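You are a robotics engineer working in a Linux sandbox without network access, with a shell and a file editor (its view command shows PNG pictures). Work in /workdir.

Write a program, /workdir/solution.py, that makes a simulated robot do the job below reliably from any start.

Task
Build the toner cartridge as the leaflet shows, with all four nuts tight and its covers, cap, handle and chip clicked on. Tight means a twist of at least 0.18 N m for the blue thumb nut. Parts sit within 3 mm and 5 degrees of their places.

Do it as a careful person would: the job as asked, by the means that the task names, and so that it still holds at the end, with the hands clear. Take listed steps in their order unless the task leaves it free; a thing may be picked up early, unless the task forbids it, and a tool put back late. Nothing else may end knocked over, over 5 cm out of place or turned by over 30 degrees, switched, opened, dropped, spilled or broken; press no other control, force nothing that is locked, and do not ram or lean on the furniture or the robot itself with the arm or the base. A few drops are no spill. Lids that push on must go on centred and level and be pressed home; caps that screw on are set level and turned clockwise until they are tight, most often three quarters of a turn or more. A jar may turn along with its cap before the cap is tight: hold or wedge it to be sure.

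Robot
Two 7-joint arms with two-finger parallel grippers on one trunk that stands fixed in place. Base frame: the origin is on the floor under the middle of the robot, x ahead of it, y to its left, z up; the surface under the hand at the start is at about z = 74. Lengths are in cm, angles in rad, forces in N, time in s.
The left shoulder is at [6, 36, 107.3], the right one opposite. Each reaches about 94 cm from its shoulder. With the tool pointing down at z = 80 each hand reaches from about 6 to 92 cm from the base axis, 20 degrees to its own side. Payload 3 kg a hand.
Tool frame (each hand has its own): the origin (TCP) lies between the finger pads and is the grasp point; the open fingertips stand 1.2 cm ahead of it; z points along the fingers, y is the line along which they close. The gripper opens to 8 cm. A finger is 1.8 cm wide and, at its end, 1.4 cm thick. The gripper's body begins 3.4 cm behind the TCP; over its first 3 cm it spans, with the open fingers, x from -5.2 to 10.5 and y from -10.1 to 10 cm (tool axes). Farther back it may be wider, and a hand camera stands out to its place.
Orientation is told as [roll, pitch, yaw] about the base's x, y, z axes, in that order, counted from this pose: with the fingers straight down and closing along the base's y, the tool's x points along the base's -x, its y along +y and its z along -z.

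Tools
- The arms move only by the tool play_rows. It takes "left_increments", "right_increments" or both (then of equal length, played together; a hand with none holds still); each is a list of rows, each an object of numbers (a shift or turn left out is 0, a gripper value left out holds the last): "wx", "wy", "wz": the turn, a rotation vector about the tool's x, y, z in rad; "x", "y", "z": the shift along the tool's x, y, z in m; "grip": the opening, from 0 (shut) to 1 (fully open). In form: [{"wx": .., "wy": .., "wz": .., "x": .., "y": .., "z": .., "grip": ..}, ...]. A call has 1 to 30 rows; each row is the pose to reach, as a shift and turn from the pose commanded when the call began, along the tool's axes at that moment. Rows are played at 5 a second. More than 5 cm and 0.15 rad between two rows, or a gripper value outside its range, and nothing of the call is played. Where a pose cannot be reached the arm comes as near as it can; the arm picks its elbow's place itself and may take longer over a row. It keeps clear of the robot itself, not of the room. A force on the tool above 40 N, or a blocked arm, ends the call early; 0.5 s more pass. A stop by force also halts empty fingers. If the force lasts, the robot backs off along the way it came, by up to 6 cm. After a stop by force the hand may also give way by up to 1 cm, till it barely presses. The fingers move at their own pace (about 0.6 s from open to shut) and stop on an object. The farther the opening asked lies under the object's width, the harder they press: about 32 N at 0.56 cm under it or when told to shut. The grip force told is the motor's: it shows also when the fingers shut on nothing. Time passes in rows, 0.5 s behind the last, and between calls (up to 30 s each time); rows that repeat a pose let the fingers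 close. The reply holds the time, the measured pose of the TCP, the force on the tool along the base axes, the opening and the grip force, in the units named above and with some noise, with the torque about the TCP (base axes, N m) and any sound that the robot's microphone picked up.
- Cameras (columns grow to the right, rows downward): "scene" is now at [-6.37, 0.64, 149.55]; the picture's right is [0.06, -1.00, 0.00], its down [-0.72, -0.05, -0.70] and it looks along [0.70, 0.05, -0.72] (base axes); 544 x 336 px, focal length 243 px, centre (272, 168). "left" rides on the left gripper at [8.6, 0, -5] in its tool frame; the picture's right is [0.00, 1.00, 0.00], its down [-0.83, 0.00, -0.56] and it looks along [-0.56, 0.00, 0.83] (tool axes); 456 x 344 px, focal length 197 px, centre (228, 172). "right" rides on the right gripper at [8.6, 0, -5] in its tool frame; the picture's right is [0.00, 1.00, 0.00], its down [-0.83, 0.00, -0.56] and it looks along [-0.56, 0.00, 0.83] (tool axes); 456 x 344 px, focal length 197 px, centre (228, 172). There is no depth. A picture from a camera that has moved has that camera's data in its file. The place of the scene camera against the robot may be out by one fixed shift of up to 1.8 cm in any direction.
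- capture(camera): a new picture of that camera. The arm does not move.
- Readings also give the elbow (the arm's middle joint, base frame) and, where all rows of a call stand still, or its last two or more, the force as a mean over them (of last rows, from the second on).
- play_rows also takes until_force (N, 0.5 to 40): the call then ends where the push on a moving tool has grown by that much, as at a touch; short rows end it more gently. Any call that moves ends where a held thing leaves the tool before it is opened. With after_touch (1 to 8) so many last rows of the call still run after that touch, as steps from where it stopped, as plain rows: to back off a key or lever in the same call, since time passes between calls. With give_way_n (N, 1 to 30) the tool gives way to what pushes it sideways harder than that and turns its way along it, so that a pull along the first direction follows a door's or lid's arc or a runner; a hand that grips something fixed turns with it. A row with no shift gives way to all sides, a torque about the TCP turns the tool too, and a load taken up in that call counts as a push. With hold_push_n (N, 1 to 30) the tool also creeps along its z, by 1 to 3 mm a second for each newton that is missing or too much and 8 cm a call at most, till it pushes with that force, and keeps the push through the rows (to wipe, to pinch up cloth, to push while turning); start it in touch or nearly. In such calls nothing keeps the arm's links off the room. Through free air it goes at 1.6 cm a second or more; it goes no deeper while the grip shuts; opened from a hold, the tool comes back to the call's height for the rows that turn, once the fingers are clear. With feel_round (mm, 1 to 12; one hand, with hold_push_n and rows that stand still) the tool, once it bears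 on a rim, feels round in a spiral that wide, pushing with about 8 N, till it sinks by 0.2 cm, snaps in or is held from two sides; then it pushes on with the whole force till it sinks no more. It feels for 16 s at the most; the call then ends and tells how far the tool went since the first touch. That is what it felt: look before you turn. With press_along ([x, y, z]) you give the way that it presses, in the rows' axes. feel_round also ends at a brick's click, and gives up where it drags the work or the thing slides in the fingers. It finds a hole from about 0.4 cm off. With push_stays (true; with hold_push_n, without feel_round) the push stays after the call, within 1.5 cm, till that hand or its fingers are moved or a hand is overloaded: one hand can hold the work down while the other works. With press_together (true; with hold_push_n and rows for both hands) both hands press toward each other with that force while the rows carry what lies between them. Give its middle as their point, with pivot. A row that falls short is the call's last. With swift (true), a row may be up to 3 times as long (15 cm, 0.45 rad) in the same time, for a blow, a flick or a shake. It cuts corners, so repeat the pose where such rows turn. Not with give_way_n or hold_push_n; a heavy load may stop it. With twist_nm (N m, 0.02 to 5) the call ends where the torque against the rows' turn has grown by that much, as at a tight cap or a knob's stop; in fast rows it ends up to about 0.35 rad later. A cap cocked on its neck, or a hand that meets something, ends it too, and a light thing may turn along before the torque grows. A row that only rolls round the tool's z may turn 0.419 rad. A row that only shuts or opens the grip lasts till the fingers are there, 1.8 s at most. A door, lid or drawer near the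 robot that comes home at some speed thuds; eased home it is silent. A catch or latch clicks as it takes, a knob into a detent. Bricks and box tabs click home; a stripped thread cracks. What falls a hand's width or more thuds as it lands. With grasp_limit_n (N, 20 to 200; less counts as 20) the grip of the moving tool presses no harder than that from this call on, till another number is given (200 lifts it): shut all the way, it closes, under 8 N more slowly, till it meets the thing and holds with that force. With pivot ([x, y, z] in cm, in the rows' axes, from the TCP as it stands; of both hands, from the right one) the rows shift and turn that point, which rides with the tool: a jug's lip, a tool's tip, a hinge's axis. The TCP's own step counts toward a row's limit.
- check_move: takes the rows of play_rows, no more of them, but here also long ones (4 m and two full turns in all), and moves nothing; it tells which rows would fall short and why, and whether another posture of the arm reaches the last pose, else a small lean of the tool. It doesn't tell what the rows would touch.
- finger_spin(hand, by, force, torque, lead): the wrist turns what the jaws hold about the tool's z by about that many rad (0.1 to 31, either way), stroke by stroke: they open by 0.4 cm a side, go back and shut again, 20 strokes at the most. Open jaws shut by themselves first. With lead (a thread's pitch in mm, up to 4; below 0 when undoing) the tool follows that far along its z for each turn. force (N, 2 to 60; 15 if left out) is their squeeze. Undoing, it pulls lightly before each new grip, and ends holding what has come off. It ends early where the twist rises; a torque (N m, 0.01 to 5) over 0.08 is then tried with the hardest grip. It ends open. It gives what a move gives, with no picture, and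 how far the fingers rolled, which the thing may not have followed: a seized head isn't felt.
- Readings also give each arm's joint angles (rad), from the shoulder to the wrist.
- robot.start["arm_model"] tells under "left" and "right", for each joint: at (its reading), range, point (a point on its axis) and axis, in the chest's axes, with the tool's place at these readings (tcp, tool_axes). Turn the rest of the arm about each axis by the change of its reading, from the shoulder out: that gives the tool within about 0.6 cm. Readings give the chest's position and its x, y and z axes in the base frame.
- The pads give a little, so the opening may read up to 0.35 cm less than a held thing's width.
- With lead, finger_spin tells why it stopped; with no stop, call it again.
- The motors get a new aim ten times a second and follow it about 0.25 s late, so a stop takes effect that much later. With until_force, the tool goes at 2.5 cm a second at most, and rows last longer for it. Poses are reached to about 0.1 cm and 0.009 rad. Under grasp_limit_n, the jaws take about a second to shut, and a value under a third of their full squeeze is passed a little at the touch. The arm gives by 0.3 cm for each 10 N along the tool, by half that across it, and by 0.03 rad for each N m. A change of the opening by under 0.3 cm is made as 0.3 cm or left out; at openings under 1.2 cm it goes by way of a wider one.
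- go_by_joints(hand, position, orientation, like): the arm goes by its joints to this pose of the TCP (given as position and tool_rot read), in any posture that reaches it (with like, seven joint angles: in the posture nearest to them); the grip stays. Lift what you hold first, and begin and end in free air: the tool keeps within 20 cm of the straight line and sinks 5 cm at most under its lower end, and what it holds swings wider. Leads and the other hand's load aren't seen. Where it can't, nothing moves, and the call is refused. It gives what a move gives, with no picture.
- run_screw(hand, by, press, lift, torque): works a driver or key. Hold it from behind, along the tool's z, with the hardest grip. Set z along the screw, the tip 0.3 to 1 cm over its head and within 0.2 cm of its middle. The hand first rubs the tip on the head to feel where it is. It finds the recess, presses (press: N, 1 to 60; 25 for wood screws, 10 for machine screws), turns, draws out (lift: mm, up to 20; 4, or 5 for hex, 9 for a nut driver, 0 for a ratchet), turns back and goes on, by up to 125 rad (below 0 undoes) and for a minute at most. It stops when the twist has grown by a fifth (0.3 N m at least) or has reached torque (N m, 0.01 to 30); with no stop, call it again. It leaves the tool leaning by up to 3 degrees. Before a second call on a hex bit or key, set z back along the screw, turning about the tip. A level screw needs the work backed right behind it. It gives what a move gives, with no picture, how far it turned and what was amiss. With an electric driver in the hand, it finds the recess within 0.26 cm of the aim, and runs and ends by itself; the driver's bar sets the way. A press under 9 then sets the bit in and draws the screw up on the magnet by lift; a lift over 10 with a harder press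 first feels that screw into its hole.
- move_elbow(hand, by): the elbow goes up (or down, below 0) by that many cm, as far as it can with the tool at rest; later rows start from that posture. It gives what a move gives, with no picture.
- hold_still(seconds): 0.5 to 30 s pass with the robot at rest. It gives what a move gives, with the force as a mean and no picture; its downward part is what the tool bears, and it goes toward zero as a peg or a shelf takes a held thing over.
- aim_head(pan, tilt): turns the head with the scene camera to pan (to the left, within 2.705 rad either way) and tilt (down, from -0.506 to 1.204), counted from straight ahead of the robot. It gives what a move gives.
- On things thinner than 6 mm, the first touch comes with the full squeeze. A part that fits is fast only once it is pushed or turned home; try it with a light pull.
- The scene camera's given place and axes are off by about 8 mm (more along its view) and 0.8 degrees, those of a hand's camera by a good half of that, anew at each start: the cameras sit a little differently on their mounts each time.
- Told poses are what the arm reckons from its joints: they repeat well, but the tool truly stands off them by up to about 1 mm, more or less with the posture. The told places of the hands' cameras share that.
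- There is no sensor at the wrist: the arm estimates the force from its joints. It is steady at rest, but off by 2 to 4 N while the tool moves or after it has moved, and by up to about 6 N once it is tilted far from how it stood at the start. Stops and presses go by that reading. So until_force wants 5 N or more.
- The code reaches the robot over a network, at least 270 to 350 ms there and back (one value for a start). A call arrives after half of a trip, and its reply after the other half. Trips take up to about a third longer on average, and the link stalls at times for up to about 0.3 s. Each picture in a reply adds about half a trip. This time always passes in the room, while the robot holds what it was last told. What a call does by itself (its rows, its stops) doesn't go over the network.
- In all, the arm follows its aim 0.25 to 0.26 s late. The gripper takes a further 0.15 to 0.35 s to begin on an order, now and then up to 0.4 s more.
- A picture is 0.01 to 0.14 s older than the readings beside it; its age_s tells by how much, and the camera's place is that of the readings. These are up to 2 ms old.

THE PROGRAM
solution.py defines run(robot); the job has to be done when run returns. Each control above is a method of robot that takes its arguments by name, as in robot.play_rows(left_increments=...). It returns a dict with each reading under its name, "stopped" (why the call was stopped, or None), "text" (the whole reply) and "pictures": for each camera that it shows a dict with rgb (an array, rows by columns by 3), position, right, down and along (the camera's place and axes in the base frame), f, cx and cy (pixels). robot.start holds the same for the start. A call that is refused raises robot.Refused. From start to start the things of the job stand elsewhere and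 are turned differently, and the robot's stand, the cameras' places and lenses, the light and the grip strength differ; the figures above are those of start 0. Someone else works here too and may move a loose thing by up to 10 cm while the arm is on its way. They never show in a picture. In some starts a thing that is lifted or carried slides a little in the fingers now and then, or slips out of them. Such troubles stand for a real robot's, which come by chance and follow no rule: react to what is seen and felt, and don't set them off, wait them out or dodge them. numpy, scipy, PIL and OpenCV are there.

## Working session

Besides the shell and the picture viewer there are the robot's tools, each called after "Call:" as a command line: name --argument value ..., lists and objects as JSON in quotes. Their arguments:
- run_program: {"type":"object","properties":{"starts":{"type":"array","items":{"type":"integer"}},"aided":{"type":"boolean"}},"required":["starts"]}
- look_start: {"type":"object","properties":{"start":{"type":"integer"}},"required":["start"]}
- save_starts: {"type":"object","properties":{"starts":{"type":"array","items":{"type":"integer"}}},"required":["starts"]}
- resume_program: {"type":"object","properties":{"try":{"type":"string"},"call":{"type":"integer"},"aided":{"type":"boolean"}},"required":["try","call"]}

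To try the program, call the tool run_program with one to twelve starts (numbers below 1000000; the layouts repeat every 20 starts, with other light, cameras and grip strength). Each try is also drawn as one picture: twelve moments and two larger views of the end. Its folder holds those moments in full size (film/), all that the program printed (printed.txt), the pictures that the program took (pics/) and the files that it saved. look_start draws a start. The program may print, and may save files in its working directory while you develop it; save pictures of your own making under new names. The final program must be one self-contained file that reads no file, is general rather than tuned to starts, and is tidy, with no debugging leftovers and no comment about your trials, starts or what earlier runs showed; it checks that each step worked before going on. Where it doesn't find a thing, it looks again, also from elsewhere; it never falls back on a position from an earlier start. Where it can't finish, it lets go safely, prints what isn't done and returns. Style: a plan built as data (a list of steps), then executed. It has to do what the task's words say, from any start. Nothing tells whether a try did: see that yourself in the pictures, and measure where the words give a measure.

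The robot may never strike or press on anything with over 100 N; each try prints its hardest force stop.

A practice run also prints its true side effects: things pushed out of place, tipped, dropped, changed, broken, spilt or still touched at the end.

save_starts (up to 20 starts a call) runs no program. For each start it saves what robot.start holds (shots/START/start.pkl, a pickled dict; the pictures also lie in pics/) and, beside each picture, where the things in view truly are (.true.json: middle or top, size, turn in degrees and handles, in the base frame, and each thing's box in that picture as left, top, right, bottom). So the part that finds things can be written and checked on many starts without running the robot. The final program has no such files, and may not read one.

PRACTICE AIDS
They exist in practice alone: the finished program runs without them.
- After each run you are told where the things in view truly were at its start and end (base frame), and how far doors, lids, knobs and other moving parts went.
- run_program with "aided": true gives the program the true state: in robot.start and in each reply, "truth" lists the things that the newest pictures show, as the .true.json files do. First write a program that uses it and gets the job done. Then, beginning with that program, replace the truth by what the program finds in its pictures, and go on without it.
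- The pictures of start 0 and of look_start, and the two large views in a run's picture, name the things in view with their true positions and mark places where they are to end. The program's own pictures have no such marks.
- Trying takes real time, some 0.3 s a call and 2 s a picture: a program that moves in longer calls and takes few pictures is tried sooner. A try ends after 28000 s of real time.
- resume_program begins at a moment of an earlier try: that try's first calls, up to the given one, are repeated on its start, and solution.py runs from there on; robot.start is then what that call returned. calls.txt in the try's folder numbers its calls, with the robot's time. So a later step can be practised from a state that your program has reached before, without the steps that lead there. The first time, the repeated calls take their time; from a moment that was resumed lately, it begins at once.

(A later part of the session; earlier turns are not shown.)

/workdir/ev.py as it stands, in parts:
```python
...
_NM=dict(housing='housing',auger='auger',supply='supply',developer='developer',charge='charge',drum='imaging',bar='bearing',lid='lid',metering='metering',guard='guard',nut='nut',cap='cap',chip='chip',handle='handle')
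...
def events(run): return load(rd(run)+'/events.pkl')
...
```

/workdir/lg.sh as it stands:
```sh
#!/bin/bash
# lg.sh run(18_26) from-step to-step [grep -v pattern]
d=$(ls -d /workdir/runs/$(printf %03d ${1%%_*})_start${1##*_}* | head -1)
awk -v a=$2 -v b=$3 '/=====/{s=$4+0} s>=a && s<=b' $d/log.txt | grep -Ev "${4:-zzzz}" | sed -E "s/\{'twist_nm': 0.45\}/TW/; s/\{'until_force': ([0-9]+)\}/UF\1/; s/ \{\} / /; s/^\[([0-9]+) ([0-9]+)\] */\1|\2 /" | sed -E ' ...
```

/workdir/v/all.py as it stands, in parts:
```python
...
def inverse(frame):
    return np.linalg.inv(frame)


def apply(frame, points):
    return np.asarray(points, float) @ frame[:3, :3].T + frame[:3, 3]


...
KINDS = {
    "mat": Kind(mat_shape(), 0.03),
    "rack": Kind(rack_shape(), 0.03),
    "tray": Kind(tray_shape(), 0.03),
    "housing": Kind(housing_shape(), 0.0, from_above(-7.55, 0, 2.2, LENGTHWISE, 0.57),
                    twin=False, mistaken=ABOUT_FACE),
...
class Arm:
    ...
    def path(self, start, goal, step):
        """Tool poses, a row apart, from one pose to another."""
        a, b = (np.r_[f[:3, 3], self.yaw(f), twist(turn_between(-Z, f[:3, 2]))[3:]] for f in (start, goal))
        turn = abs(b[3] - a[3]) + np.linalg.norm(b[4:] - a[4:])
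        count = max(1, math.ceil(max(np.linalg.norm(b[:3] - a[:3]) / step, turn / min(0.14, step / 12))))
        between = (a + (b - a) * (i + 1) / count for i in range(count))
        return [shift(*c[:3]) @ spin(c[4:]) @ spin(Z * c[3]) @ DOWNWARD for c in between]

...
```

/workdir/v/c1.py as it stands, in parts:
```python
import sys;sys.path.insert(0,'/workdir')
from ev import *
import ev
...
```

Call:
run_program --starts '[40,45,51,41]' --aided true

```text
start 40: the program ran to its end; ended at 1568 s after 691 calls; force stops 0; side effects: none; picture: runs/026_start40/film.png
truly, at the start (base frame, cm): cartridge housing middle [71.4, 7.8, 76.9], turned -87.0 degrees; toner auger middle [64.0, 51.3, 76.6], turned 4.0 degrees; supply roller middle [64.4, 46.1, 76.6], turned 4.0 degrees; developer roller middle [64.7, 40.9, 76.6], turned 4.0 degrees; imaging drum middle [65.1, 35.5, 76.6], turned 4.0 degrees; charge roller middle [65.4, 30.3, 76.6], turned 4.0 degrees; metering bar middle [64.0, -29.9, 75.8], turned 4.0 degrees; bearing bar middle [56.4, -36.0, 75.9], turned -86.0 degrees; bearing bar middle [72.4, -34.9, 75.9], turned -86.0 degrees; hopper lid middle [62.9, -14.7, 76.3], turned 4.0 degrees; drum guard middle [63.5, -22.5, 76.5], turned 4.0 degrees; blue thumb nut middle [57.2, 17.9, 75.3], turned -91.0 degrees; blue thumb nut middle [58.7, 6.4, 75.3], turned 8.0 degrees; blue thumb nut middle [57.1, 11.9, 75.3], turned -91.0 degrees; blue thumb nut middle [51.8, 0.2, 75.3], turned 23.0 degrees; filler cap middle [52.0, 5.7, 75.3], turned -149.0 degrees
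truly, at the end (base frame, cm): cartridge housing middle [72.0, 8.0, 76.9], turned -87.0 degrees; supply roller middle [72.4, 8.0, 76.0], turned -87.0 degrees; developer roller middle [74.3, 8.2, 76.4], turned 93.0 degrees; imaging drum middle [76.6, 8.2, 76.2], turned 93.0 degrees; charge roller middle [78.6, 8.3, 76.8], turned 93.0 degrees; metering bar middle [71.6, 8.0, 77.9], turned -87.0 degrees; bearing bar middle [73.7, -5.2, 78.2], turned -87.0 degrees; bearing bar middle [72.4, 21.4, 78.2], turned -87.0 degrees; hopper lid middle [67.4, 7.8, 78.0], turned -87.0 degrees; drum guard middle [63.5, -22.5, 76.5], turned 4.0 degrees; blue thumb nut middle [69.8, 21.2, 79.3], turned -131.0 degrees; blue thumb nut middle [71.0, 1.8, 78.9], turned 37.0 degrees; blue thumb nut middle [70.3, 14.2, 78.9], turned -118.0 degrees; blue thumb nut middle [71.1, -5.3, 79.3], turned 5.0 degrees; filler cap middle [52.0, 5.7, 75.3], turned -149.0 degrees; carrying handle middle [51.1, 21.9, 75.4], turned 7.0 degrees
  the bar would not go on
  the metering slipped out of the fingers
Could not put on the metering bar: the metering could not be brought to its place.
  the housing is not where it was
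  the housing is not where it was
  the housing is not where it was
Could not tighten nut 4: the nut is not tight.
  the housing is not where it was
  the housing is not where it was
  the housing is not where it was
Could not tighten nut 4: the nut is not tight.
END 1563.0 ['tighten nut 4', 'click on the drum guard']

start 45: the program ran to its end; ended at 1543 s after 688 calls; force stops 0; side effects: none; picture: runs/026_start45/film.png
truly, at the start (base frame, cm): cartridge housing middle [72.1, 6.4, 76.9], turned -97.0 degrees; toner auger middle [63.2, 51.3, 76.6], turned 3.0 degrees; supply roller middle [63.5, 46.1, 76.6], turned 3.0 degrees; developer roller middle [63.7, 40.9, 76.6], turned 3.0 degrees; imaging drum middle [64.0, 35.5, 76.6], turned 3.0 degrees; charge roller middle [64.3, 30.3, 76.6], turned 3.0 degrees; metering bar middle [66.5, -30.5, 75.8], turned -3.0 degrees; bearing bar middle [58.2, -35.6, 75.9], turned -93.0 degrees; bearing bar middle [74.2, -36.6, 75.9], turned -93.0 degrees; hopper lid middle [67.4, -15.3, 76.3], turned -3.0 degrees; drum guard middle [67.0, -23.2, 76.5], turned -3.0 degrees; blue thumb nut middle [56.3, 24.7, 75.3], turned 8.0 degrees; blue thumb nut middle [57.4, 5.7, 75.3], turned -90.0 degrees; blue thumb nut middle [52.0, 23.3, 75.1], turned -143.0 degrees; blue thumb nut middle [55.0, -6.1, 75.0], turned 83.0 degrees; filler cap middle [51.8, 0.9, 75.3], turned -130.0 degrees
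truly, at the end (base frame, cm): cartridge housing middle [72.4, 6.3, 76.9], turned -98.0 degrees; developer roller middle [74.6, 6.0, 76.4], turned 82.0 degrees; imaging drum middle [76.9, 5.7, 76.2], turned 82.0 degrees; metering bar middle [72.0, 6.4, 77.9], turned -98.0 degrees; bearing bar middle [71.6, -7.0, 78.2], turned -98.0 degrees; bearing bar middle [75.3, 19.4, 78.2], turned -98.0 degrees; hopper lid middle [67.8, 7.0, 78.0], turned -98.0 degrees; drum guard middle [78.3, 5.5, 78.6], turned -98.0 degrees; blue thumb nut middle [72.7, 19.7, 79.3], turned 107.0 degrees; blue thumb nut middle [70.2, 0.4, 78.9], turned 180.0 degrees; blue thumb nut middle [71.9, 12.7, 78.9], turned -65.0 degrees; blue thumb nut middle [69.0, -6.6, 79.3], turned -7.0 degrees; filler cap middle [66.7, -1.8, 78.8], turned -131.0 degrees; carrying handle middle [67.9, 6.9, 79.4], turned -98.0 degrees; counter chip middle [65.8, 16.8, 76.3], turned -97.0 degrees; roller board middle [63.7, 40.8, 75.4], turned -87.0 degrees
  the nut slipped out of the fingers
  the right arm did not get there (fell short)
  the right arm did not get there (fell short)
  the right arm did not get there (fell short)
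Could not tighten nut 1: the nut is not tight.
  the housing is not where it was
  the handle slipped out of the fingers
END 1536.7 []

start 51: the program ran to its end; ended at 324 s after 169 calls; force stops 0; side effects: none; picture: runs/026_start51/film.png
truly, at the start (base frame, cm): cartridge housing middle [74.7, 13.7, 76.9], turned -88.0 degrees; toner auger middle [63.5, 55.7, 76.6], turned 2.0 degrees; supply roller middle [63.7, 50.5, 76.6], turned 2.0 degrees; developer roller middle [63.9, 45.3, 76.6], turned 2.0 degrees; imaging drum middle [64.1, 39.9, 76.6], turned 2.0 degrees; charge roller middle [64.3, 34.7, 76.6], turned 2.0 degrees; metering bar middle [64.9, -22.5, 75.8], turned 0.0 degrees; bearing bar middle [56.9, -28.1, 75.9], turned -90.0 degrees; bearing bar middle [72.9, -28.1, 75.9], turned -90.0 degrees; hopper lid middle [64.9, -7.2, 76.3], turned 0.0 degrees; drum guard middle [64.9, -15.1, 76.5], turned 0.0 degrees; blue thumb nut middle [56.2, 25.1, 75.3], turned 30.0 degrees; blue thumb nut middle [57.4, 10.7, 75.3], turned -90.0 degrees; blue thumb nut middle [57.4, 16.7, 75.3], turned -90.0 degrees; blue thumb nut middle [57.4, 4.7, 75.3], turned -90.0 degrees; filler cap middle [56.5, -1.0, 75.1], turned 84.0 degrees
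truly, at the end (base frame, cm): cartridge housing middle [71.5, 13.6, 76.9], turned -88.0 degrees; toner auger middle [67.0, 13.5, 75.9], turned -88.0 degrees; supply roller middle [71.8, 13.6, 76.0], turned -88.0 degrees; developer roller middle [73.7, 13.7, 76.4], turned 92.0 degrees; imaging drum middle [76.1, 13.6, 77.1], turned -88.0 degrees; charge roller middle [78.0, 13.8, 76.8], turned 92.0 degrees; metering bar middle [64.9, -22.5, 75.8], turned 0.0 degrees; bearing bar middle [56.9, -28.1, 75.9], turned -90.0 degrees; bearing bar middle [72.9, -28.1, 75.9], turned -90.0 degrees; hopper lid middle [64.9, -7.2, 76.3], turned 0.0 degrees; drum guard middle [64.9, -15.1, 76.5], turned 0.0 degrees; blue thumb nut middle [56.2, 25.1, 75.3], turned 30.0 degrees; blue thumb nut middle [57.4, 10.7, 75.3], turned -90.0 degrees; blue thumb nut middle [57.4, 16.7, 75.3], turned -90.0 degrees; blue thumb nut middle [57.4, 4.7, 75.3], turned -90.0 degrees; filler cap middle [56.5, -1.0, 75.1], turned 84.0 degrees
Could not lay in the drum: the drum could not be brought to its place.
Could not lay in the drum: the drum could not be brought to its place.
END 315.1 ['lay in the drum', 'put on the left bearing bar']

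start 41: the program ran to its end; ended at 1239 s after 561 calls; force stops 0; side effects: none; picture: runs/026_start41/film.png
truly, at the start (base frame, cm): cartridge housing middle [75.8, -8.6, 76.9], turned -93.0 degrees; toner auger middle [71.1, 35.6, 76.6], turned -1.0 degrees; supply roller middle [71.1, 30.4, 76.6], turned -1.0 degrees; developer roller middle [71.0, 25.2, 76.6], turned -1.0 degrees; imaging drum middle [71.0, 19.8, 76.6], turned -1.0 degrees; charge roller middle [70.9, 14.6, 76.6], turned -1.0 degrees; metering bar middle [68.4, -45.1, 75.8], turned 2.0 degrees; bearing bar middle [60.6, -51.0, 75.9], turned -88.0 degrees; bearing bar middle [76.6, -50.4, 75.9], turned -88.0 degrees; hopper lid middle [67.8, -29.9, 76.3], turned 2.0 degrees; drum guard middle [79.0, -37.6, 76.2], turned -4.0 degrees; blue thumb nut middle [53.0, 5.2, 75.0], turned 109.0 degrees; blue thumb nut middle [62.4, -9.3, 75.3], turned -90.0 degrees; blue thumb nut middle [62.4, -3.3, 75.3], turned -90.0 degrees; blue thumb nut middle [60.8, -15.1, 75.3], turned 26.0 degrees; filler cap middle [57.1, -2.5, 75.3], turned -96.0 degrees
truly, at the end (base frame, cm): cartridge housing middle [74.7, -8.4, 76.9], turned -93.0 degrees; developer roller middle [77.0, -8.5, 76.4], turned 87.0 degrees; imaging drum middle [79.3, -8.6, 76.2], turned 87.0 degrees; metering bar middle [74.4, -8.4, 77.9], turned -93.0 degrees; bearing bar middle [75.1, -21.8, 78.2], turned -93.0 degrees; bearing bar middle [76.7, 4.8, 78.2], turned -94.0 degrees; hopper lid middle [70.1, -8.1, 78.0], turned -93.0 degrees; drum guard middle [80.7, -8.8, 78.6], turned -93.0 degrees; blue thumb nut middle [74.0, 4.9, 79.3], turned -118.0 degrees; blue thumb nut middle [73.0, -14.5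, 78.9], turned 166.0 degrees; blue thumb nut middle [73.8, -2.2, 78.9], turned -115.0 degrees; blue thumb nut middle [72.4, -21.6, 79.3], turned -15.0 degrees; filler cap middle [69.8, -16.9, 78.8], turned -138.0 degrees; carrying handle middle [70.3, -8.2, 79.4], turned -93.0 degrees; counter chip middle [62.1, -19.9, 75.2], turned -177.0 degrees; cover board middle [68.2, -39.9, 74.7], turned -88.0 degrees
Could not click on the chip: the chip could not be brought to its place.
Could not click on the handle: the handle could not be brought to its place.
Could not click on the chip: the chip could not be brought to its place.
END 1232.1 ['click on the chip']
```

```bash
cd /workdir && grep -h "=====" runs/026_start45/log.txt | sed -E 's/===== //' | cut -c1-70 | paste - - ; W=150 ./lg.sh 26_51 6 6 "track|UF8" | head -50
```

```text
[0 0] 0 find the parts (wall 0 cpu 0)	[12 32] 1 set the housing within reach (wall 84 cpu 28)
[12 32] 2 lay in the auger (wall 84 cpu 28)	[39 100] 3 lay in the supply roller (wall 163 cpu 33)
[59 133] 4 lay in the developer roller (wall 198 cpu 35)	[84 179] 5 lay in the charge roller (wall 262 cpu 40)
[109 223] 6 lay in the drum (wall 339 cpu 44)	[130 257] 7 put on the left bearing bar (wall 405 cpu 47)
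[172 330] 8 put on the right bearing bar (wall 542 cpu 52)	[198 368] 9 click on the hopper lid (wall 598 cpu 55)
[228 415] 10 put on the metering bar (wall 707 cpu 58)	[253 458] 11 put on nut 1 (wall 779 cpu 61)
[273 489] 12 put on nut 2 (wall 829 cpu 65)	[293 524] 13 put on nut 3 (wall 879 cpu 71)
[340 616] 14 put on nut 4 (wall 1027 cpu 88)	[377 684] 15 tighten nut 1 (wall 1128 cpu 97)
[421 795] 16 tighten nut 2 (wall 1382 cpu 100)	[449 904] 17 tighten nut 3 (wall 2042 cpu 102)
[476 1012] 18 tighten nut 4 (wall 2850 cpu 104)	[523 1172] 15 tighten nut 1 (wall 3864 cpu 108)
[552 1295] 19 click on the drum guard (wall 4569 cpu 110)	[583 1347] 20 click on the chip (wall 4698 cpu 114)
[625 1435] 21 click on the handle (wall 4911 cpu 121)	[662 1498] 22 click on the cap (wall 5038 cpu 130)
143|267 ===== 6 lay in the drum (wall 411 cpu 52)
143|267 route left seat=True c1.49 w2.4 lean[0,.0] tool[59.64,39.88,77.36] to[76.09,13.87,78.05] 
148|278 refind #47 drum True 0.80/1.06 d[-.07,-.14,-.22][0,.002,.001] at[63.97,39.88,76.38] err[-.13,-.02,-.22] 
148|278 is_on False 
148|278 route left seat=True c1.40 w2.4 lean[0,.0] tool[59.58,39.73,77.15] to[76.09,13.87,78.05] 
150|283 . l UF8 at [59.61,39.72,77.13] F [.7,1.3,.9] M [-.11,.22,.18] op 3.8 0.1   
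151|284 take op 2.3 f 37.0 
153|288 hold #48 drum  0.80/1.06 d[0,.0,0] at[76.01,13.88,81.06] err[.01,.08,-.24] 
155|291 hold #50 drum  0.80/1.06 d[0,0,0] at[76.0,13.72,78.54] err[0,.12,-.16] 
157|294 . l UF7 at [75.91,18.12,78.81] F [-.7,.6,-2.1] M [.16,-.04,.01] op 2.3 37.0   
158|294 holds  n1 kept 1.04[-.06,.07,-.1] best 1.13[-.07,-.04,-.47] d[.11,-.02,-.37][0,-.03,-.01] 
158|294 hold #52 drum  0.80/1.06 d[0,.0,0] at[76.05,13.73,78.13] err[-.05,.03,-.17] 
158|294 put_on True rel[.03,-.01,1.96] 
160|298 is_on True 
164|302 refind #53 housing True 0.77/0.74 d[-.01,.02,-.01][.001,-.001,0] at[71.46,13.62,76.9] err[-.04,.02,0] 
164|302 refind #54 drum True 0.86/1.10 d[.23,-.03,1.0][0,-.051,.002] at[76.04,13.53,77.17] slant0.05 err[-.06,-.07,.07] 
164|302 is_on False 
164|302 route None cpu4.3
164|302 STOP the drum could not be brought to its place
164|302 ===== 6 lay in the drum (wall 479 cpu 59)
164|302 route None cpu4.2
168|315 refind #55 housing True 0.79/0.74 d[0,-.02,-.01][-.001,-.001,.001] at[71.47,13.61,76.9] err[-.03,.01,0] 
168|315 refind #56 drum True 0.83/1.09 d[-.03,.01,-.05][0,-.003,-.001] at[76.05,13.56,77.12] slant0.05 err[-.05,-.04,.02] 
168|315 is_on False 
168|315 route None cpu4.1
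168|315 STOP the drum could not be brought to its place
```

```bash
cd /workdir
W=160 ./lg.sh 26_40 2 8 "track|UF8|is_on|hold #" | head -90
```

```text
12|32 ===== 2 lay in the auger (wall 85 cpu 29)
12|32 route left seat=True c1.69 w2.1 lean[0,.0] tool[59.69,51.11,77.2] to[67.01,7.59,78.05] 
17|59 refind #2 auger True 0.56/0.83 d[.16,.09,-.01][0,-.003,-.005] at[63.93,51.33,76.44] err[-.07,.03,-.16] 
17|59 route left seat=True c1.69 w2.1 lean[0,.0] tool[59.54,51.04,77.21] to[67.01,7.59,78.05] 
19|64 . l UF8 at [59.52,51.02,77.18] F [-.1,-1.5,1.7] M [.1,.06,.06] op 3.49 0.0   
20|66 take op 2.02 f 28.5 
22|70 holds  n1 kept 0.56[.03,.12,-.09] best 0.81[.04,.36,.41] d[-.24,.02,.5][0,-.04,0] 
24|74 holds #4 n2 kept 0.87[.04,.12,-.04] best 0.99[.17,-1.7,.06] d[1.83,.05,.08][0,.01,-.01] 
28|82 . l UF7 at [66.8,12.01,78.88] F [-.7,-1.6,-.2] M [.16,.01,-.1] op 2.02 28.2   
29|82 holds  n1 kept 0.59[-.03,.15,-.22] best 0.75[.07,-1.02,-.04] d[1.17,.05,.19][0,.22,.01] 
31|86 holds #9 n2 kept 0.94[-.02,.15,-.16] best 1.07[.06,-1.5,-.48] d[1.64,.02,-.34][0,-.07,-.01] 
35|96 refind #10 housing True 0.84/0.95 d[-.02,-.03,-.03][.001,0,0] at[71.46,7.83,76.84] err[.06,.03,-.06] 
35|96 oversee  
35|96 put_on False rel[-.21,9.16,14.45] cpu2.6
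39|105 holds #12 n2 kept 0.90[.1,-1.5,-.57] best 0.95[.14,-1.49,-.6] d[0,.05,-.03][0,-.02,0] 
44|115 . l UF7 at [66.73,13.55,79.53] F [-.6,-.7,0] M [-.19,.11,.08] op 2.02 28.2   
45|115 holds  n1 kept 0.69[.01,-1.46,-.54] best 0.81[0,-.06,-.61] d[-1.41,.04,-.07][0,.01,0] 
47|119 holds #17 n2 kept 0.83[.01,-1.46,-.48] best 0.97[.06,-2.57,.59] d[1.1,0,1.08][0,.2,0] 
48|124 put_on True rel[.04,0,2.23] cpu2.2
54|131 refind #18 housing True 0.77/0.87 d[.03,-.05,-.02][.001,.001,0] at[71.49,7.8,76.84] err[-.01,0,-.06] 
54|131 refind #19 auger True 0.60/0.89 d[-7.71,.05,2.26][.195,.004,3.132] at[66.76,15.37,78.07] slant0.12 err[-.24,6.17,.97] cpu1.8
54|131 route left seat=True c2.70 w2.1 lean[.02,.1] tool[66.59,19.63,79.46] to[67.05,7.62,78.04] 
58|141 . l UF8 at [66.6,19.62,79.51] F [-1.0,-.1,.6] M [.01,0,-.25] op 3.51 0.1   
59|142 take op 2.0 f 28.1 
61|144 holds  n1 kept 0.52[-.24,6.21,.24] best 0.70[-.31,7.45,.61] d[-1.24,-.03,.36][0,.07,-.01] 
63|148 holds #21 n2 kept 0.74[-.24,6.32,.22] best 0.94[-.33,6.75,.26] d[-.43,-.07,.03][0,.03,.02] 
69|159 . l UF7 at [66.98,12.1,78.96] F [-1.5,-1.0,3.5] M [-.14,-.14,-.16] op 2.0 27.8   
70|159 holds  n1 kept 0.46[-.28,6.3,-.4] best 0.99[-.21,4.15,-3.25] d[2.15,-.02,-2.85][0,.44,0] 
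72|163 holds #26 n2 kept 0.63[-.28,6.3,-.29] best 0.82[-.3,7.69,.25] d[-1.38,.03,.55][0,.01,0] 
73|168 put_on True rel[-.02,.05,2.28] cpu2.2
79|175 refind #27 housing True 0.80/0.96 d[-.06,.03,-.05][0,0,.002] at[71.46,7.88,76.81] err[-.04,.08,-.09] 
79|175 refind #28 auger True 0.56/0.74 d[6.29,-.05,1.68][-.246,-.001,3.115] at[67.28,1.4,77.5] slant0.16 err[-.02,-.1,-.1] cpu1.6
79|175 route right seat=True c2.43 w2.1 lean[.06,.1] tool[67.36,-2.81,79.03] to[67.02,7.7,77.99] 
79|175 route right seat=True c2.43 w2.1 lean[.06,.1] tool[67.36,-2.81,79.03] to[67.02,7.7,77.99] 
84|190 refind #29 housing True 0.89/0.96 d[.01,-.08,.14][.001,-.002,0] at[71.47,7.8,76.94] err[-.03,0,.04] 
84|190 refind #30 auger True 0.60/0.75 d[.18,-.07,.01][0,.022,.007] at[67.34,1.58,77.48] slant0.18 err[.04,.08,-.12] 
84|190 route right seat=True c1.96 w2.1 lean[.02,.2] tool[67.46,-2.58,79.18] to[67.02,7.62,78.12] 
86|197 . r UF8 at [67.46,-2.62,79.17] F [-.6,-.5,-.9] M [.01,-.2,-.01] op 3.46 0.0   
87|198 take op 2.0 f 27.8 
89|201 holds  n1 kept 0.50[.06,.12,-.11] best 0.89[.02,.66,1.34] d[.56,.02,1.45][0,.08,0] 
91|204 holds #32 n2 kept 0.59[.07,.12,-.08] best 0.98[-.03,2.4,1.29] d[2.3,.01,1.36][0,.09,0] 
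95|212 . r UF7 at [67.19,3.2,78.97] F [-.9,-.2,.4] M [-.06,-.18,.07] op 2.0 27.8   
96|212 holds  n1 kept 0.65[.03,.13,-.03] best 0.97[-.06,.33,-.08] d[.2,.08,-.04][0,-.05,0] 
98|217 holds #37 n2 kept 0.71[.03,.12,-.02] best 0.93[-.06,2.03,.86] d[1.91,.02,.87][0,.05,-.01] 
99|221 put_on True rel[.01,-.03,2.19] cpu2.5
105|228 refind #38 housing True 0.88/1.04 d[.04,.02,-.01][0,-.002,.005] at[71.53,7.84,76.92] err[.03,.04,.02] 
105|228 refind #39 auger True 0.68/0.70 d[-.04,.05,-.09][0,.0,.007] at[67.08,7.69,75.79] err[-.02,.19,-.11] 
105|228 ===== 3 lay in the supply roller (wall 367 cpu 50)
105|228 route left seat=True c1.67 w1.6 lean[0,.1] tool[60.01,45.9,77.27] to[71.89,7.85,78.1] 
110|238 refind #40 supply True 0.85/0.92 d[.05,.1,.08][0,-.002,-.003] at[64.36,46.11,76.57] err[-.04,.01,-.03] 
110|238 route left seat=True c1.63 w1.6 lean[0,.1] tool[59.97,45.81,77.35] to[71.89,7.85,78.1] 
113|244 . l UF8 at [60.05,45.87,77.33] F [-.1,-.4,1.4] M [-.03,.18,-.21] op 2.99 0.1   
114|246 take op 1.51 f 27.8 
119|255 . l UF7 at [71.68,12.1,78.73] F [-.2,-.1,-.1] M [-.03,.08,.06] op 1.51 27.7   
120|255 put_on True rel[.05,-.05,2.17] 
126|263 refind #46 housing True 0.73/0.84 d[-.02,.02,0][.001,.004,.001] at[71.49,7.9,76.86] err[-.01,.1,-.04] 
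126|263 refind #47 supply True 0.85/1.04 d[.07,.01,.13][0,.003,-.001] at[71.85,7.83,76.0] err[-.05,.03,0] 
126|263 ===== 4 lay in the developer roller (wall 429 cpu 53)
126|263 route left seat=True c1.20 w2.0 lean[0,.0] tool[69.15,41.33,77.26] to[73.75,8.0,78.03] 
130|271 refind #48 developer True 0.59/0.97 d[.03,.02,-.14][0,.002,.002] at[64.73,41.03,76.36] err[.03,.13,-.24] 
130|271 route left seat=True c1.18 w2.0 lean[0,.0] tool[69.12,41.31,77.13] to[73.75,8.0,78.03] 
133|277 . l UF8 at [69.17,41.28,77.13] F [-.5,0,.6] M [-.27,.27,-.07] op 3.4 0.1   
134|278 take op 1.93 f 28.0 
136|283 holds  n1 kept 1.09[.03,-.02,-.2] best 1.22[.01,.01,-.63] d[-.03,-.01,-.43][0,.04,0] 
138|287 holds #50 n2 kept 1.13[.02,-.01,-.24] best 1.25[.05,.01,.02] d[-.02,.02,.27][0,-.01,0] 
143|296 . l UF7 at [73.54,12.62,78.52] F [-.9,-.4,-1.4] M [-.18,.08,.01] op 1.93 28.1   
144|296 holds  n1 kept 0.95[-.06,.02,0] best 1.15[-.02,.07,-.9] d[-.06,.03,-.91][0,.04,0] 
146|300 holds #55 n2 kept 0.98[-.05,.07,.04] best 1.16[-.04,.03,-1.37] d[.04,0,-1.42][0,.01,0] 
147|305 put_on True rel[-.04,.03,.36] cpu1.8
153|312 refind #56 housing True 0.72/0.76 d[0,-.06,0][-.001,-.001,.001] at[71.49,7.84,76.85] err[-.01,.04,-.05] 
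153|312 refind #57 developer True 0.68/0.50 d[.02,-.09,.1][0,.002,.001] at[73.64,7.97,76.37] err[-.16,-.03,-.03] 
153|312 ===== 5 lay in the charge roller (wall 525 cpu 57)
153|312 route left seat=True c1.60 w1.3 lean[0,.1] tool[69.84,30.55,77.38] to[78.04,8.13,78.03] 
157|320 refind #58 charge True 0.58/0.81 d[-.09,-.11,-.35][0,0,.007] at[65.53,30.39,76.26] err[.13,.09,-.34] 
157|320 route left seat=True c1.63 w1.3 lean[0,.1] tool[69.92,30.7,77.03] to[78.04,8.13,78.03] 
159|325 . l UF8 at [69.98,30.69,77.04] F [-1.3,-.5,2.4] M [-.05,-.11,.04] op 2.63 0.0   
160|327 take op 1.21 f 28.4 
162|331 holds  n1 kept 0.95[.05,.13,-.32] best 1.14[.11,.05,-.53] d[.08,.03,-.21][0,-.01,0] 
164|335 holds #60 n2 kept 1.29[.05,.06,-.25] best 1.42[.04,.07,-.06] d[0,.02,.19][0,.01,0] 
168|343 . l UF7 at [77.77,12.67,78.68] F [1.5,.5,.5] M [-.17,.3,-.06] op 1.21 28.2 STOP r2 force  
169|343 put_on True rel[.01,0,1.61] 
175|351 refind #65 housing True 0.67/0.69 d[.08,-.04,-.04][-.002,-.002,-.001] at[71.56,7.89,76.81] err[-.04,.09,-.09] 
175|351 refind #66 charge True 0.84/0.96 d[.06,.07,0] at[78.11,8.15,76.66] err[.01,.15,-.14] 
175|351 ===== 6 lay in the drum (wall 590 cpu 60)
175|351 route left seat=True c1.39 w2.4 lean[0,.0] tool[69.49,35.93,77.33] to[76.17,8.08,78.0] 
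179|359 refind #67 drum True 0.67/0.96 d[-.03,0,-.26][0,.0,-.005] at[65.14,35.64,76.3] err[.04,.14,-.3] 
179|359 route left seat=True c1.38 w2.4 lean[0,.0] tool[69.53,35.91,77.07] to[76.17,8.08,78.0] 
181|364 . l UF8 at [69.56,35.93,77.1] F [1.9,-1.4,1.0] M [-.03,.25,-.16] op 3.82 0.1   
182|365 take op 2.32 f 28.2 
184|370 holds  n1 kept 0.73[-.03,.13,-.27] best 1.17[-.07,.07,-.28] d[.06,-.04,-.01][0,-.01,0] 
```

```bash
cd /workdir && cat > v/sl.py <<'EOF'
import sys;sys.path.insert(0,'/workdir')
from ev import *
# true in-hand drift: error of the believed centre just before each check, in the tool frame
for run in sys.argv[1:]:
    last=None;out=[]
    for e in events(run):
        if e['kind']=='refind' and e['name']!='housing': last=None
        if e['kind']!='hold': continue
        c=[np.array(q['centre']) for q in e['truth'] if _NM.get(e['name'],'#') in q['name']]
        a=[q for q in e['snap']['arms'] if q['held'] is not None][0]
        if not c: continue
        m=apply(e['before'],KINDS[e['name']].shape.middle);t=min(c,key=lambda x:np.linalg.norm(x-m))
        inh=apply(inverse(a['tool']),t);bel=apply(inverse(a['tool']),m)
        if last is None: out.append(f"\n{run} #{e['i']} {e['name']} err {(bel-inh).round(1)}")
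        elif np.linalg.norm(inh-last)>.22: out.append(f" MOVED#{e['i']} {(inh-last).round(1)}")
        last=inh
    print(''.join(out).replace('  ',' '))
EOF
export OMP_NUM_THREADS=1 OPENBLAS_NUM_THREADS=1; sed -i 's/^from ev import \*/from ev import *\nfrom ev import _NM/' v/sl.py; python3 v/sl.py 26_40 26_45 26_41 26_51 | awk '{printf "%s%s", $0, (NR%2? "  |  ":"\n")}' | sed 's/26_//g; s/ err//g'
```

```text
  |  40 #3 auger [0.1 0. 0.1]
40 #20 auger [ 6.2 0. -0.8] MOVED#25 [-0.  0.1 -0.5]  |  40 #31 auger [-0.1 -0.1 0.1]
40 #41 supply [ 0. -0. 0.]  |  40 #49 developer [0. 0. 0.2]
40 #59 charge [0.1 0. 0.4]  |  40 #68 drum [ 0.1 -0.  0.3]
40 #77 bar [ 0. -0.  0.1]  |  40 #109 bar [-0.  0. -0.1]
40 #121 bar [ 0. -0.  0.2]  |  40 #133 lid [-0. -0.1 0. ]
40 #142 metering [ 0. -0. -0.]  |  40 #154 metering [ 0.1 -0. -0.2]
40 #164 nut [0. 0.1 0.1]  |  40 #172 nut [-0.1 0.1 0.2]
40 #180 nut [-0.1 0.1 0.1]  |  40 #187 nut [0. 0. 0.2]
  |  45 #3 auger [-0.1 -0. -0.1]
45 #13 supply [-0.1 -0.1 0.2]  |  45 #21 developer [-0. -0.1 0.1]
45 #31 charge [ 0. -0.  0.4]  |  45 #40 drum [ 0. -0.1 0.3]
45 #48 bar [0. 0.1 0.1]  |  45 #50 bar [ 0. 0. -0.]
45 #61 bar [0.1 0. 0.1]  |  45 #72 lid [-0.  0. -0.1]
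45 #80 metering [-0. -0. -0.]  |  45 #89 nut [-0.  0.  0.1]
45 #96 nut [-0.  0.  0.2]  |  45 #103 nut [ 0.1 -0.  0.2]
45 #107 nut [ 0. -0. -0.]  |  45 #114 nut [0. 0. 0.1]
45 #116 nut [ 0. -0. -0.3]  |  45 #145 guard [ 0. -0.  0.1]
45 #172 cap [0.1 0. 0.1]  |  
41 #4 auger [-0. -0.  0.2]  |  41 #13 supply [ 0.1 -0.  0.1]
41 #21 developer [-0. 0. 0.]  |  41 #30 charge [ 0. -0.  0.1]
41 #38 drum [-0.1 -0.  0.1]  |  41 #46 bar [0.1 0.1 0. ]
41 #59 bar [-0.  0.  0.1]  |  41 #79 lid [ 0.1 -0.1 0.1]
41 #87 metering [-0.1 0.  0.1]  |  41 #96 nut [-0.1 0.1 0.2]
41 #104 nut [ 0. -0.  0.1]  |  41 #112 nut [0. 0. 0.]
41 #119 nut [-0. -0.  0.1]  |  41 #136 guard [ 0. -0.  0.1]
41 #146 cap [ 0. -0.  0.2]  |  
51 #4 auger [-0.1 -0.1 0.1]  |  51 #14 supply [-0.1 -0.  0.1]
51 #22 developer [-0. -0.1 0.1]  |  51 #31 charge [ 0.1 -0.  0.3]
51 #40 charge [-0. -0.1 -0. ]  |  51 #48 drum [0.1 0. 0.2]
```

```bash
cd /workdir && for r in 40 45 41 51; do awk '/=====/{n=$0; sub(/.*===== /,"",n); sub(/ \(wall.*/,"",n); sub(/.* the /,"",n)} /holds/{print n, $0}' runs/026_start$r/log.txt | grep -v auger | sed -E 's/\[[0-9]+ [0-9]+\] +holds//; s/, /,/g; s/([[,-])0\./\1./g; s/cpu.*//; s/ roller//; s/bearing //' | awk '{k=0;b=0;for(i=1;i<=NF;i++){if($i=="kept")k=$(i+1)+0; if($i=="best")b=$(i+1)+0}; if(b>k+0.15||($0~/ n2 /&&b>k+.05)) print}' | sed "s/^/$r /"; done | cut -c1-150
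```

```text
40 developer  #50 n2 kept 1.13[.02,-.01,-.24] best 1.25[.05,.01,.02] d[-.02,.02,.27][.0,-.01,.0] 
40 developer   n1 kept 0.95[-.06,.02,.0] best 1.15[-.02,.07,-.9] d[-.06,.03,-.91][-.0,.04,.0] 
40 developer  #55 n2 kept 0.98[-.05,.07,.04] best 1.16[-.04,.03,-1.37] d[.04,.0,-1.42][-.0,.01,.0] 
40 charge   n1 kept 0.95[.05,.13,-.32] best 1.14[.11,.05,-.53] d[.08,.03,-.21][.0,-.01,-.0] 
40 charge  #60 n2 kept 1.29[.05,.06,-.25] best 1.42[.04,.07,-.06] d[.0,.02,.19][-.0,.01,-.0] 
40 drum   n1 kept 0.73[-.03,.13,-.27] best 1.17[-.07,.07,-.28] d[.06,-.04,-.01][.0,-.01,-.0] 
40 drum  #69 n2 kept 1.19[-.02,.13,-.16] best 1.39[-.05,.1,-.03] d[.03,-.03,.13][.0,.0,-.0] 
40 left bar   n1 kept 1.14[.04,-.01,-.03] best 1.51[.51,.03,-1.46] d[.38,.02,-1.42][.01,.26,-.0] 
40 left bar  #78 n2 kept 1.17[.01,-.01,-.0] best 1.29[.03,.02,-1.02] d[-.04,.02,-1.01][-.0,.14,.0] 
40 left bar   n1 kept 1.33[.13,-.0,-1.09] best 1.54[.17,-.0,-1.23] d[.04,-.01,-.15][-.01,.02,-.0] 
40 left bar  #87 n2 kept 0.83[.11,.0,-1.1] best 1.23[.02,-.01,-.64] d[-.07,-.01,.46][-.0,-.06,.0] 
40 left bar   n1 kept 0.91[-.03,.05,-.66] best 1.39[.92,.17,-1.3] d[.93,.08,-.64][-.0,.04,-.0] 
40 left bar  #90 n2 kept 0.86[-.03,.05,-.64] best 1.10[-.3,.07,-1.05] d[-.29,.04,-.41][-.01,.05,-.01] 
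40 left bar   n1 kept 1.21[-.23,.05,-1.06] best 1.50[-.09,.03,-1.15] d[.09,-.03,-.09][-.0,.11,-.01] 
40 left bar  #92 n2 kept 1.04[-.21,.05,-1.07] best 1.25[-.13,.07,-1.15] d[.03,.01,-.08][-.0,.11,-.01] 
40 left bar   n1 kept 1.46[-.02,.04,.11] best 1.83[-.01,.05,-.02] d[-.0,.01,-.13][-.0,.02,-.0] 
40 right bar   n1 kept 1.18[.02,.0,-.16] best 1.42[.02,.0,-.11] d[.01,.0,.05][.0,-.01,.0] 
40 metering bar   n1 kept 1.39[-.01,.11,.11] best 1.55[.01,.07,-.05] d[.03,.03,-.17][.02,.01,.0] 
45 supply   n1 kept 1.21[-.11,-.09,-.11] best 1.50[-.09,.03,-.1] d[-.12,-.0,.02][.0,-.0,-.0] 
45 developer  #22 n2 kept 0.91[-.05,.0,-.11] best 1.18[-.04,.06,.03] d[-.06,.01,.14][-.0,-.01,.0] 
45 developer   n1 kept 1.11[-.05,.04,.15] best 1.29[-.05,.09,-.68] d[-.04,-.0,-.84][.0,.06,.0] 
45 charge   n1 kept 1.14[.03,-.0,-.32] best 1.34[-.02,.0,-.14] d[-.0,-.03,.18][-.0,-.01,-.0] 
45 charge  #32 n2 kept 1.13[.03,-.01,-.29] best 1.51[.01,-.0,-.02] d[-.01,.01,.27][.0,-.02,.0] 
45 14 put on nut 4   n1 kept 0.43[-.06,-.01,.25] best 1.64[.12,-.03,-.18] d[-.01,.18,-.44][.01,.0,-.0] 
45 handle   n1 kept 1.07 best 1.23 d[.05,-.32,.19][-.41,-.0,-.01] 
41 handle   n1 kept 1.44 best 1.85 d[-.0,-.62,-.28][-.2,-.0,-.0] 
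41 handle  #155 n2 kept 1.62 best 1.75 d[-.03,-.13,-.07][-.04,.0,-.0] 
51 developer   n1 kept 1.16[-.08,-.06,-.13] best 1.34[-.1,-.07,-.53] d[.01,-.02,-.39][.0,.03,-.0] 
```

```bash
cd /workdir && W=150 ./lg.sh 26_40 7 7 "track|UF8|is_on|holds" | head -44; W=150 ./lg.sh 26_40 10 10 "track|UF8|is_on|holds" | head -30
```

```text
197|389 ===== 7 put on the left bearing bar (wall 659 cpu 65)
197|389 route right seat=True c4.05 w1.4 lean[.3,.3] tool[66.84,-35.26,77.1] to[72.15,21.23,77.81] 
197|389 route right seat=True c4.05 w1.4 lean[.3,.3] tool[66.84,-35.26,77.1] to[72.15,21.23,77.81] 
202|401 refind #76 bar True 0.86/1.35 d[.04,.01,-.09][0,-.001,.002] at[72.37,-34.87,75.82] err[-.03,.03,-.08] 
202|401 route right seat=True c3.92 w1.4 lean[.3,.3] tool[66.88,-35.25,77.01] to[72.15,21.23,77.81] 
205|408 . r UF8 at [66.93,-35.25,76.96] F [-.2,-1.4,-.5] M [-.04,-.01,.09] op 2.68 0.0   
206|409 take op 1.31 f 28.2 
211|422 hold #77 bar  0.57/0.73 d[-.03,.02,-.92][-.003,.135,.001] at[72.23,21.32,82.28] slant0.13 err[.03,.02,-1.02] 
213|424 hold #79 bar  0.68/0.60 d[0,.0,0][0,.0,0] at[72.16,21.17,83.08] err[.16,-.03,-1.02] 
216|428 hold #81 bar  0.72/0.61 d[0,.0,0] at[72.19,21.14,80.63] err[.09,.04,-.97] 
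217|430 . r UF7 at [66.47,20.97,80.6] F [.2,-.6,.9] M [-.03,-.06,-.05] op 1.31 27.8   
218|430 hold #83 bar  0.80/0.71 d[0,.0,0] at[72.18,21.2,79.26] slant0.01 err[.08,0,-1.04] 
221|434 hold #84 bar  0.78/0.69 d[0,.0,0][0,.0,0] at[72.18,21.2,79.29] slant0.01 err[.08,0,-1.01] 
224|438 . r UF7 at [66.5,20.97,79.6] F [.4,-1.3,-.3] M [.05,-.18,.03] op 1.31 28.3   
228|446 hold #86 bar  0.59/0.64 d[-.08,0,.45][-.005,-.056,0] at[72.12,21.19,78.76] slant0.06 err[.02,.09,-.64] 
231|450 refind #88 housing True 0.80/0.83 d[.07,.05,.04][-.001,0,.001] at[71.66,7.88,76.95] err[.06,.08,.05] 
231|450 oversee  
231|450 put_on False rel[-3.87,-16.44,12.38] cpu2.8
236|461 hold #89 bar  0.54/0.56 d[-.29,.03,-.4][-.007,.054,-.008] at[72.0,21.27,82.65] slant0.06 err[-.2,.07,-1.05] 
241|470 hold #91 bar  0.57/0.69 d[.05,.01,-.05][-.002,.114,-.013] at[72.37,21.17,83.05] slant0.12 err[-.13,.07,-1.15] 
243|472 hold #93 bar  0.81/0.74 d[0,0,.05][0,.002,0] at[72.23,21.26,83.24] err[.03,.06,-1.06] 
245|474 hold #95 bar  0.71/0.75 d[0,.0,0][0,-.001,0] at[72.1,21.21,80.67] err[0,.11,-1.13] 
246|477 . r UF7 at [66.56,20.83,80.7] F [-1.1,-1.3,.2] M [-.01,-.03,.17] op 1.31 27.8 STOP r5 force  
247|477 hold #97 bar  0.78/0.71 d[0,.0,.01][0,-.002,0] at[72.19,21.25,79.96] err[.09,.05,-1.14] 
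250|482 refind #98 housing True 0.78/0.75 d[.1,-.07,.02][-.002,-.001,-.001] at[71.67,7.81,76.94] err[.07,.01,.04] 
250|482 oversee  
250|482 put_on False rel[-4.47,-16.37,12.2] cpu2.4
255|493 hold #99 bar  0.78/0.71 d[0,.0,0] at[72.23,21.22,83.15] err[.03,.12,-1.05] 
257|495 hold #102 bar  0.78/0.74 d[0,0,-.04][0,.003,0] at[72.19,21.2,80.54] err[-.01,.1,-1.16] 
258|498 . r UF7 at [66.63,20.8,80.7] F [.1,-1.9,.3] M [.06,.01,.2] op 1.31 28.3 STOP r5 force  
259|498 hold #104 bar  0.82/0.71 d[0,-.001,0] at[72.21,21.19,79.96] slant0.01 err[.01,.09,-1.14] 
262|503 refind #105 housing True 0.80/0.82 d[.07,-.05,.04][-.002,0,0] at[71.66,7.82,76.94] err[.06,.02,.04] 
262|503 oversee  
262|503 put_on False rel[-4.38,-16.29,12.22] cpu1.9
264|507 hold #106 bar  0.76/0.67 d[0,.0,0] at[68.79,4.29,80.02] slant0.01 err[-.01,.09,-1.08] 
266|510 . r UF7 at [63.2,4.09,78.9] F [-.6,-2.0,.4] M [.14,-.14,.14] op 1.31 27.6   
268|513 set_down None 
268|513 route left seat=True c0.98 w1.4 lean[0,.0] tool[71.99,4.33,79.11] to[72.24,21.16,77.93] 
273|523 refind #107 housing True 0.68/0.85 d[-.04,.06,-.07][.001,-.001,.002] at[71.61,7.88,76.87] err[.01,.08,-.03] 
273|523 refind #108 bar True 0.66/1.18 d[.16,-.04,-.03][0,0,.015] at[68.95,4.27,78.11] err[.05,.07,.11] 
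273|523 route left seat=True c0.63 w1.4 lean[0,.0] tool[72.15,4.34,79.08] to[72.16,21.21,77.87] 
277|531 . l UF8 at [72.15,4.29,79.08] F [.6,.8,-.6] M [-.19,.14,.02] op 2.72 0.1   
278|533 take op 1.3 f 28.2 
281|540 q [.529,.422,.14,1.906,.14,.387,-.367]
363|672 ===== 10 put on the metering bar (wall 1141 cpu 88)
363|672 route right seat=True c3.08 w1.4 lean[0,.0] tool[64.05,-30.9,76.9] to[70.37,7.83,77.84] 
368|685 refind #141 metering True 0.81/1.23 d[.02,.02,.08][.003,-.001,.001] at[64.0,-29.87,75.82] err[0,.03,.02] 
368|685 route right seat=True c2.93 w1.4 lean[0,.0] tool[64.07,-30.88,76.98] to[70.37,7.83,77.84] 
372|693 . r UF8 at [64.07,-30.84,76.98] F [.2,-.6,-.5] M [.02,-.11,-.02] op 2.81 0.1   
373|694 take op 1.31 f 28.0 
378|706 hold #142 metering  0.81/1.23 d[-.05,-.01,-.1][0,.002,-.002] at[71.44,7.94,82.43] slant0.01 err[.04,.04,-.07] 
381|709 hold #145 metering  0.91/0.75 d[-.02,0,-.03][-.001,0,-.001] at[71.25,7.95,79.98] err[-.05,.05,-.02] 
382|712 . r UF7 at [70.38,7.94,79.34] F [0,-1.0,-1.3] M [-.01,.01,.08] op 1.31 28.1   
383|712 hold #147 metering  0.97/0.63 d[.01,0,.0][0,-.001,.001] at[71.38,8.01,78.11] err[-.02,.01,-.09] 
383|712 put_on True rel[-.07,.1,.28] 
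389|721 refind #148 housing True 0.70/0.75 d[-.01,-.07,.12][-.003,-.002,-.003] at[71.81,7.91,77.01] err[0,.01,.11] 
389|721 refind #149 metering True 0.89/0.48 d[-.09,.07,.37][0,-.001,.004] at[71.35,8.04,78.2] err[-.05,.04,.3] 
389|721 route right seat=True c2.80 w1.4 lean[0,.0] tool[70.35,8.0,79.37] to[70.26,7.85,77.91] 
392|727 . r UF8 at [70.39,8.07,79.34] F [-1.0,-.4,.1] M [-.06,0,-.02] op 2.83 0.0   
393|729 take op 1.31 f 27.6 
394|730 . r at [70.33,8.12,81.7] F [-1.3,-.8,.4] M [.07,-.3,-.05] op 0.0 20.8 STOP r2 the held thing left the tool  
394|730 go TROUBLE the metering slipped out of the fingers
394|730 travel TROUBLE the metering slipped out of the fingers
394|730 put_on TROUBLE the metering slipped out of the fingers
394|730 route None 
398|735 refind #150 housing True 0.63/0.77 d[.25,.04,-.11][.001,0,-.001] at[72.06,7.95,76.9] err[.05,-.05,0] 
398|735 refind #151 metering True 0.70/0.49 d[.1,.53,2.3][-.005,-.002,-.001] at[71.87,8.02,77.62] err[.17,.02,-.28] 
398|735 route None 
398|735 STOP the metering could not be brought to its place
398|735 ===== 10 put on the metering bar (wall 1232 cpu 97)
398|735 route None 
403|750 refind #152 housing True 0.63/0.76 d[0,.03,-.04][.002,0,.003] at[72.06,7.97,76.86] err[.05,-.03,-.04] 
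403|750 refind #153 metering True 0.68/0.74 d[-.06,-.13,.48][0,0,.003] at[71.73,8.08,78.11] err[.03,.08,.21] 
403|750 route left seat=True c2.76 w1.4 lean[0,.0] tool[70.73,8.04,79.28] to[70.5,7.91,77.75] 
```

```bash
cd /workdir && export OMP_NUM_THREADS=1 OPENBLAS_NUM_THREADS=1 && python3 ev.py 1.6 2 26_40 58 67
```

```text
(no output)
```

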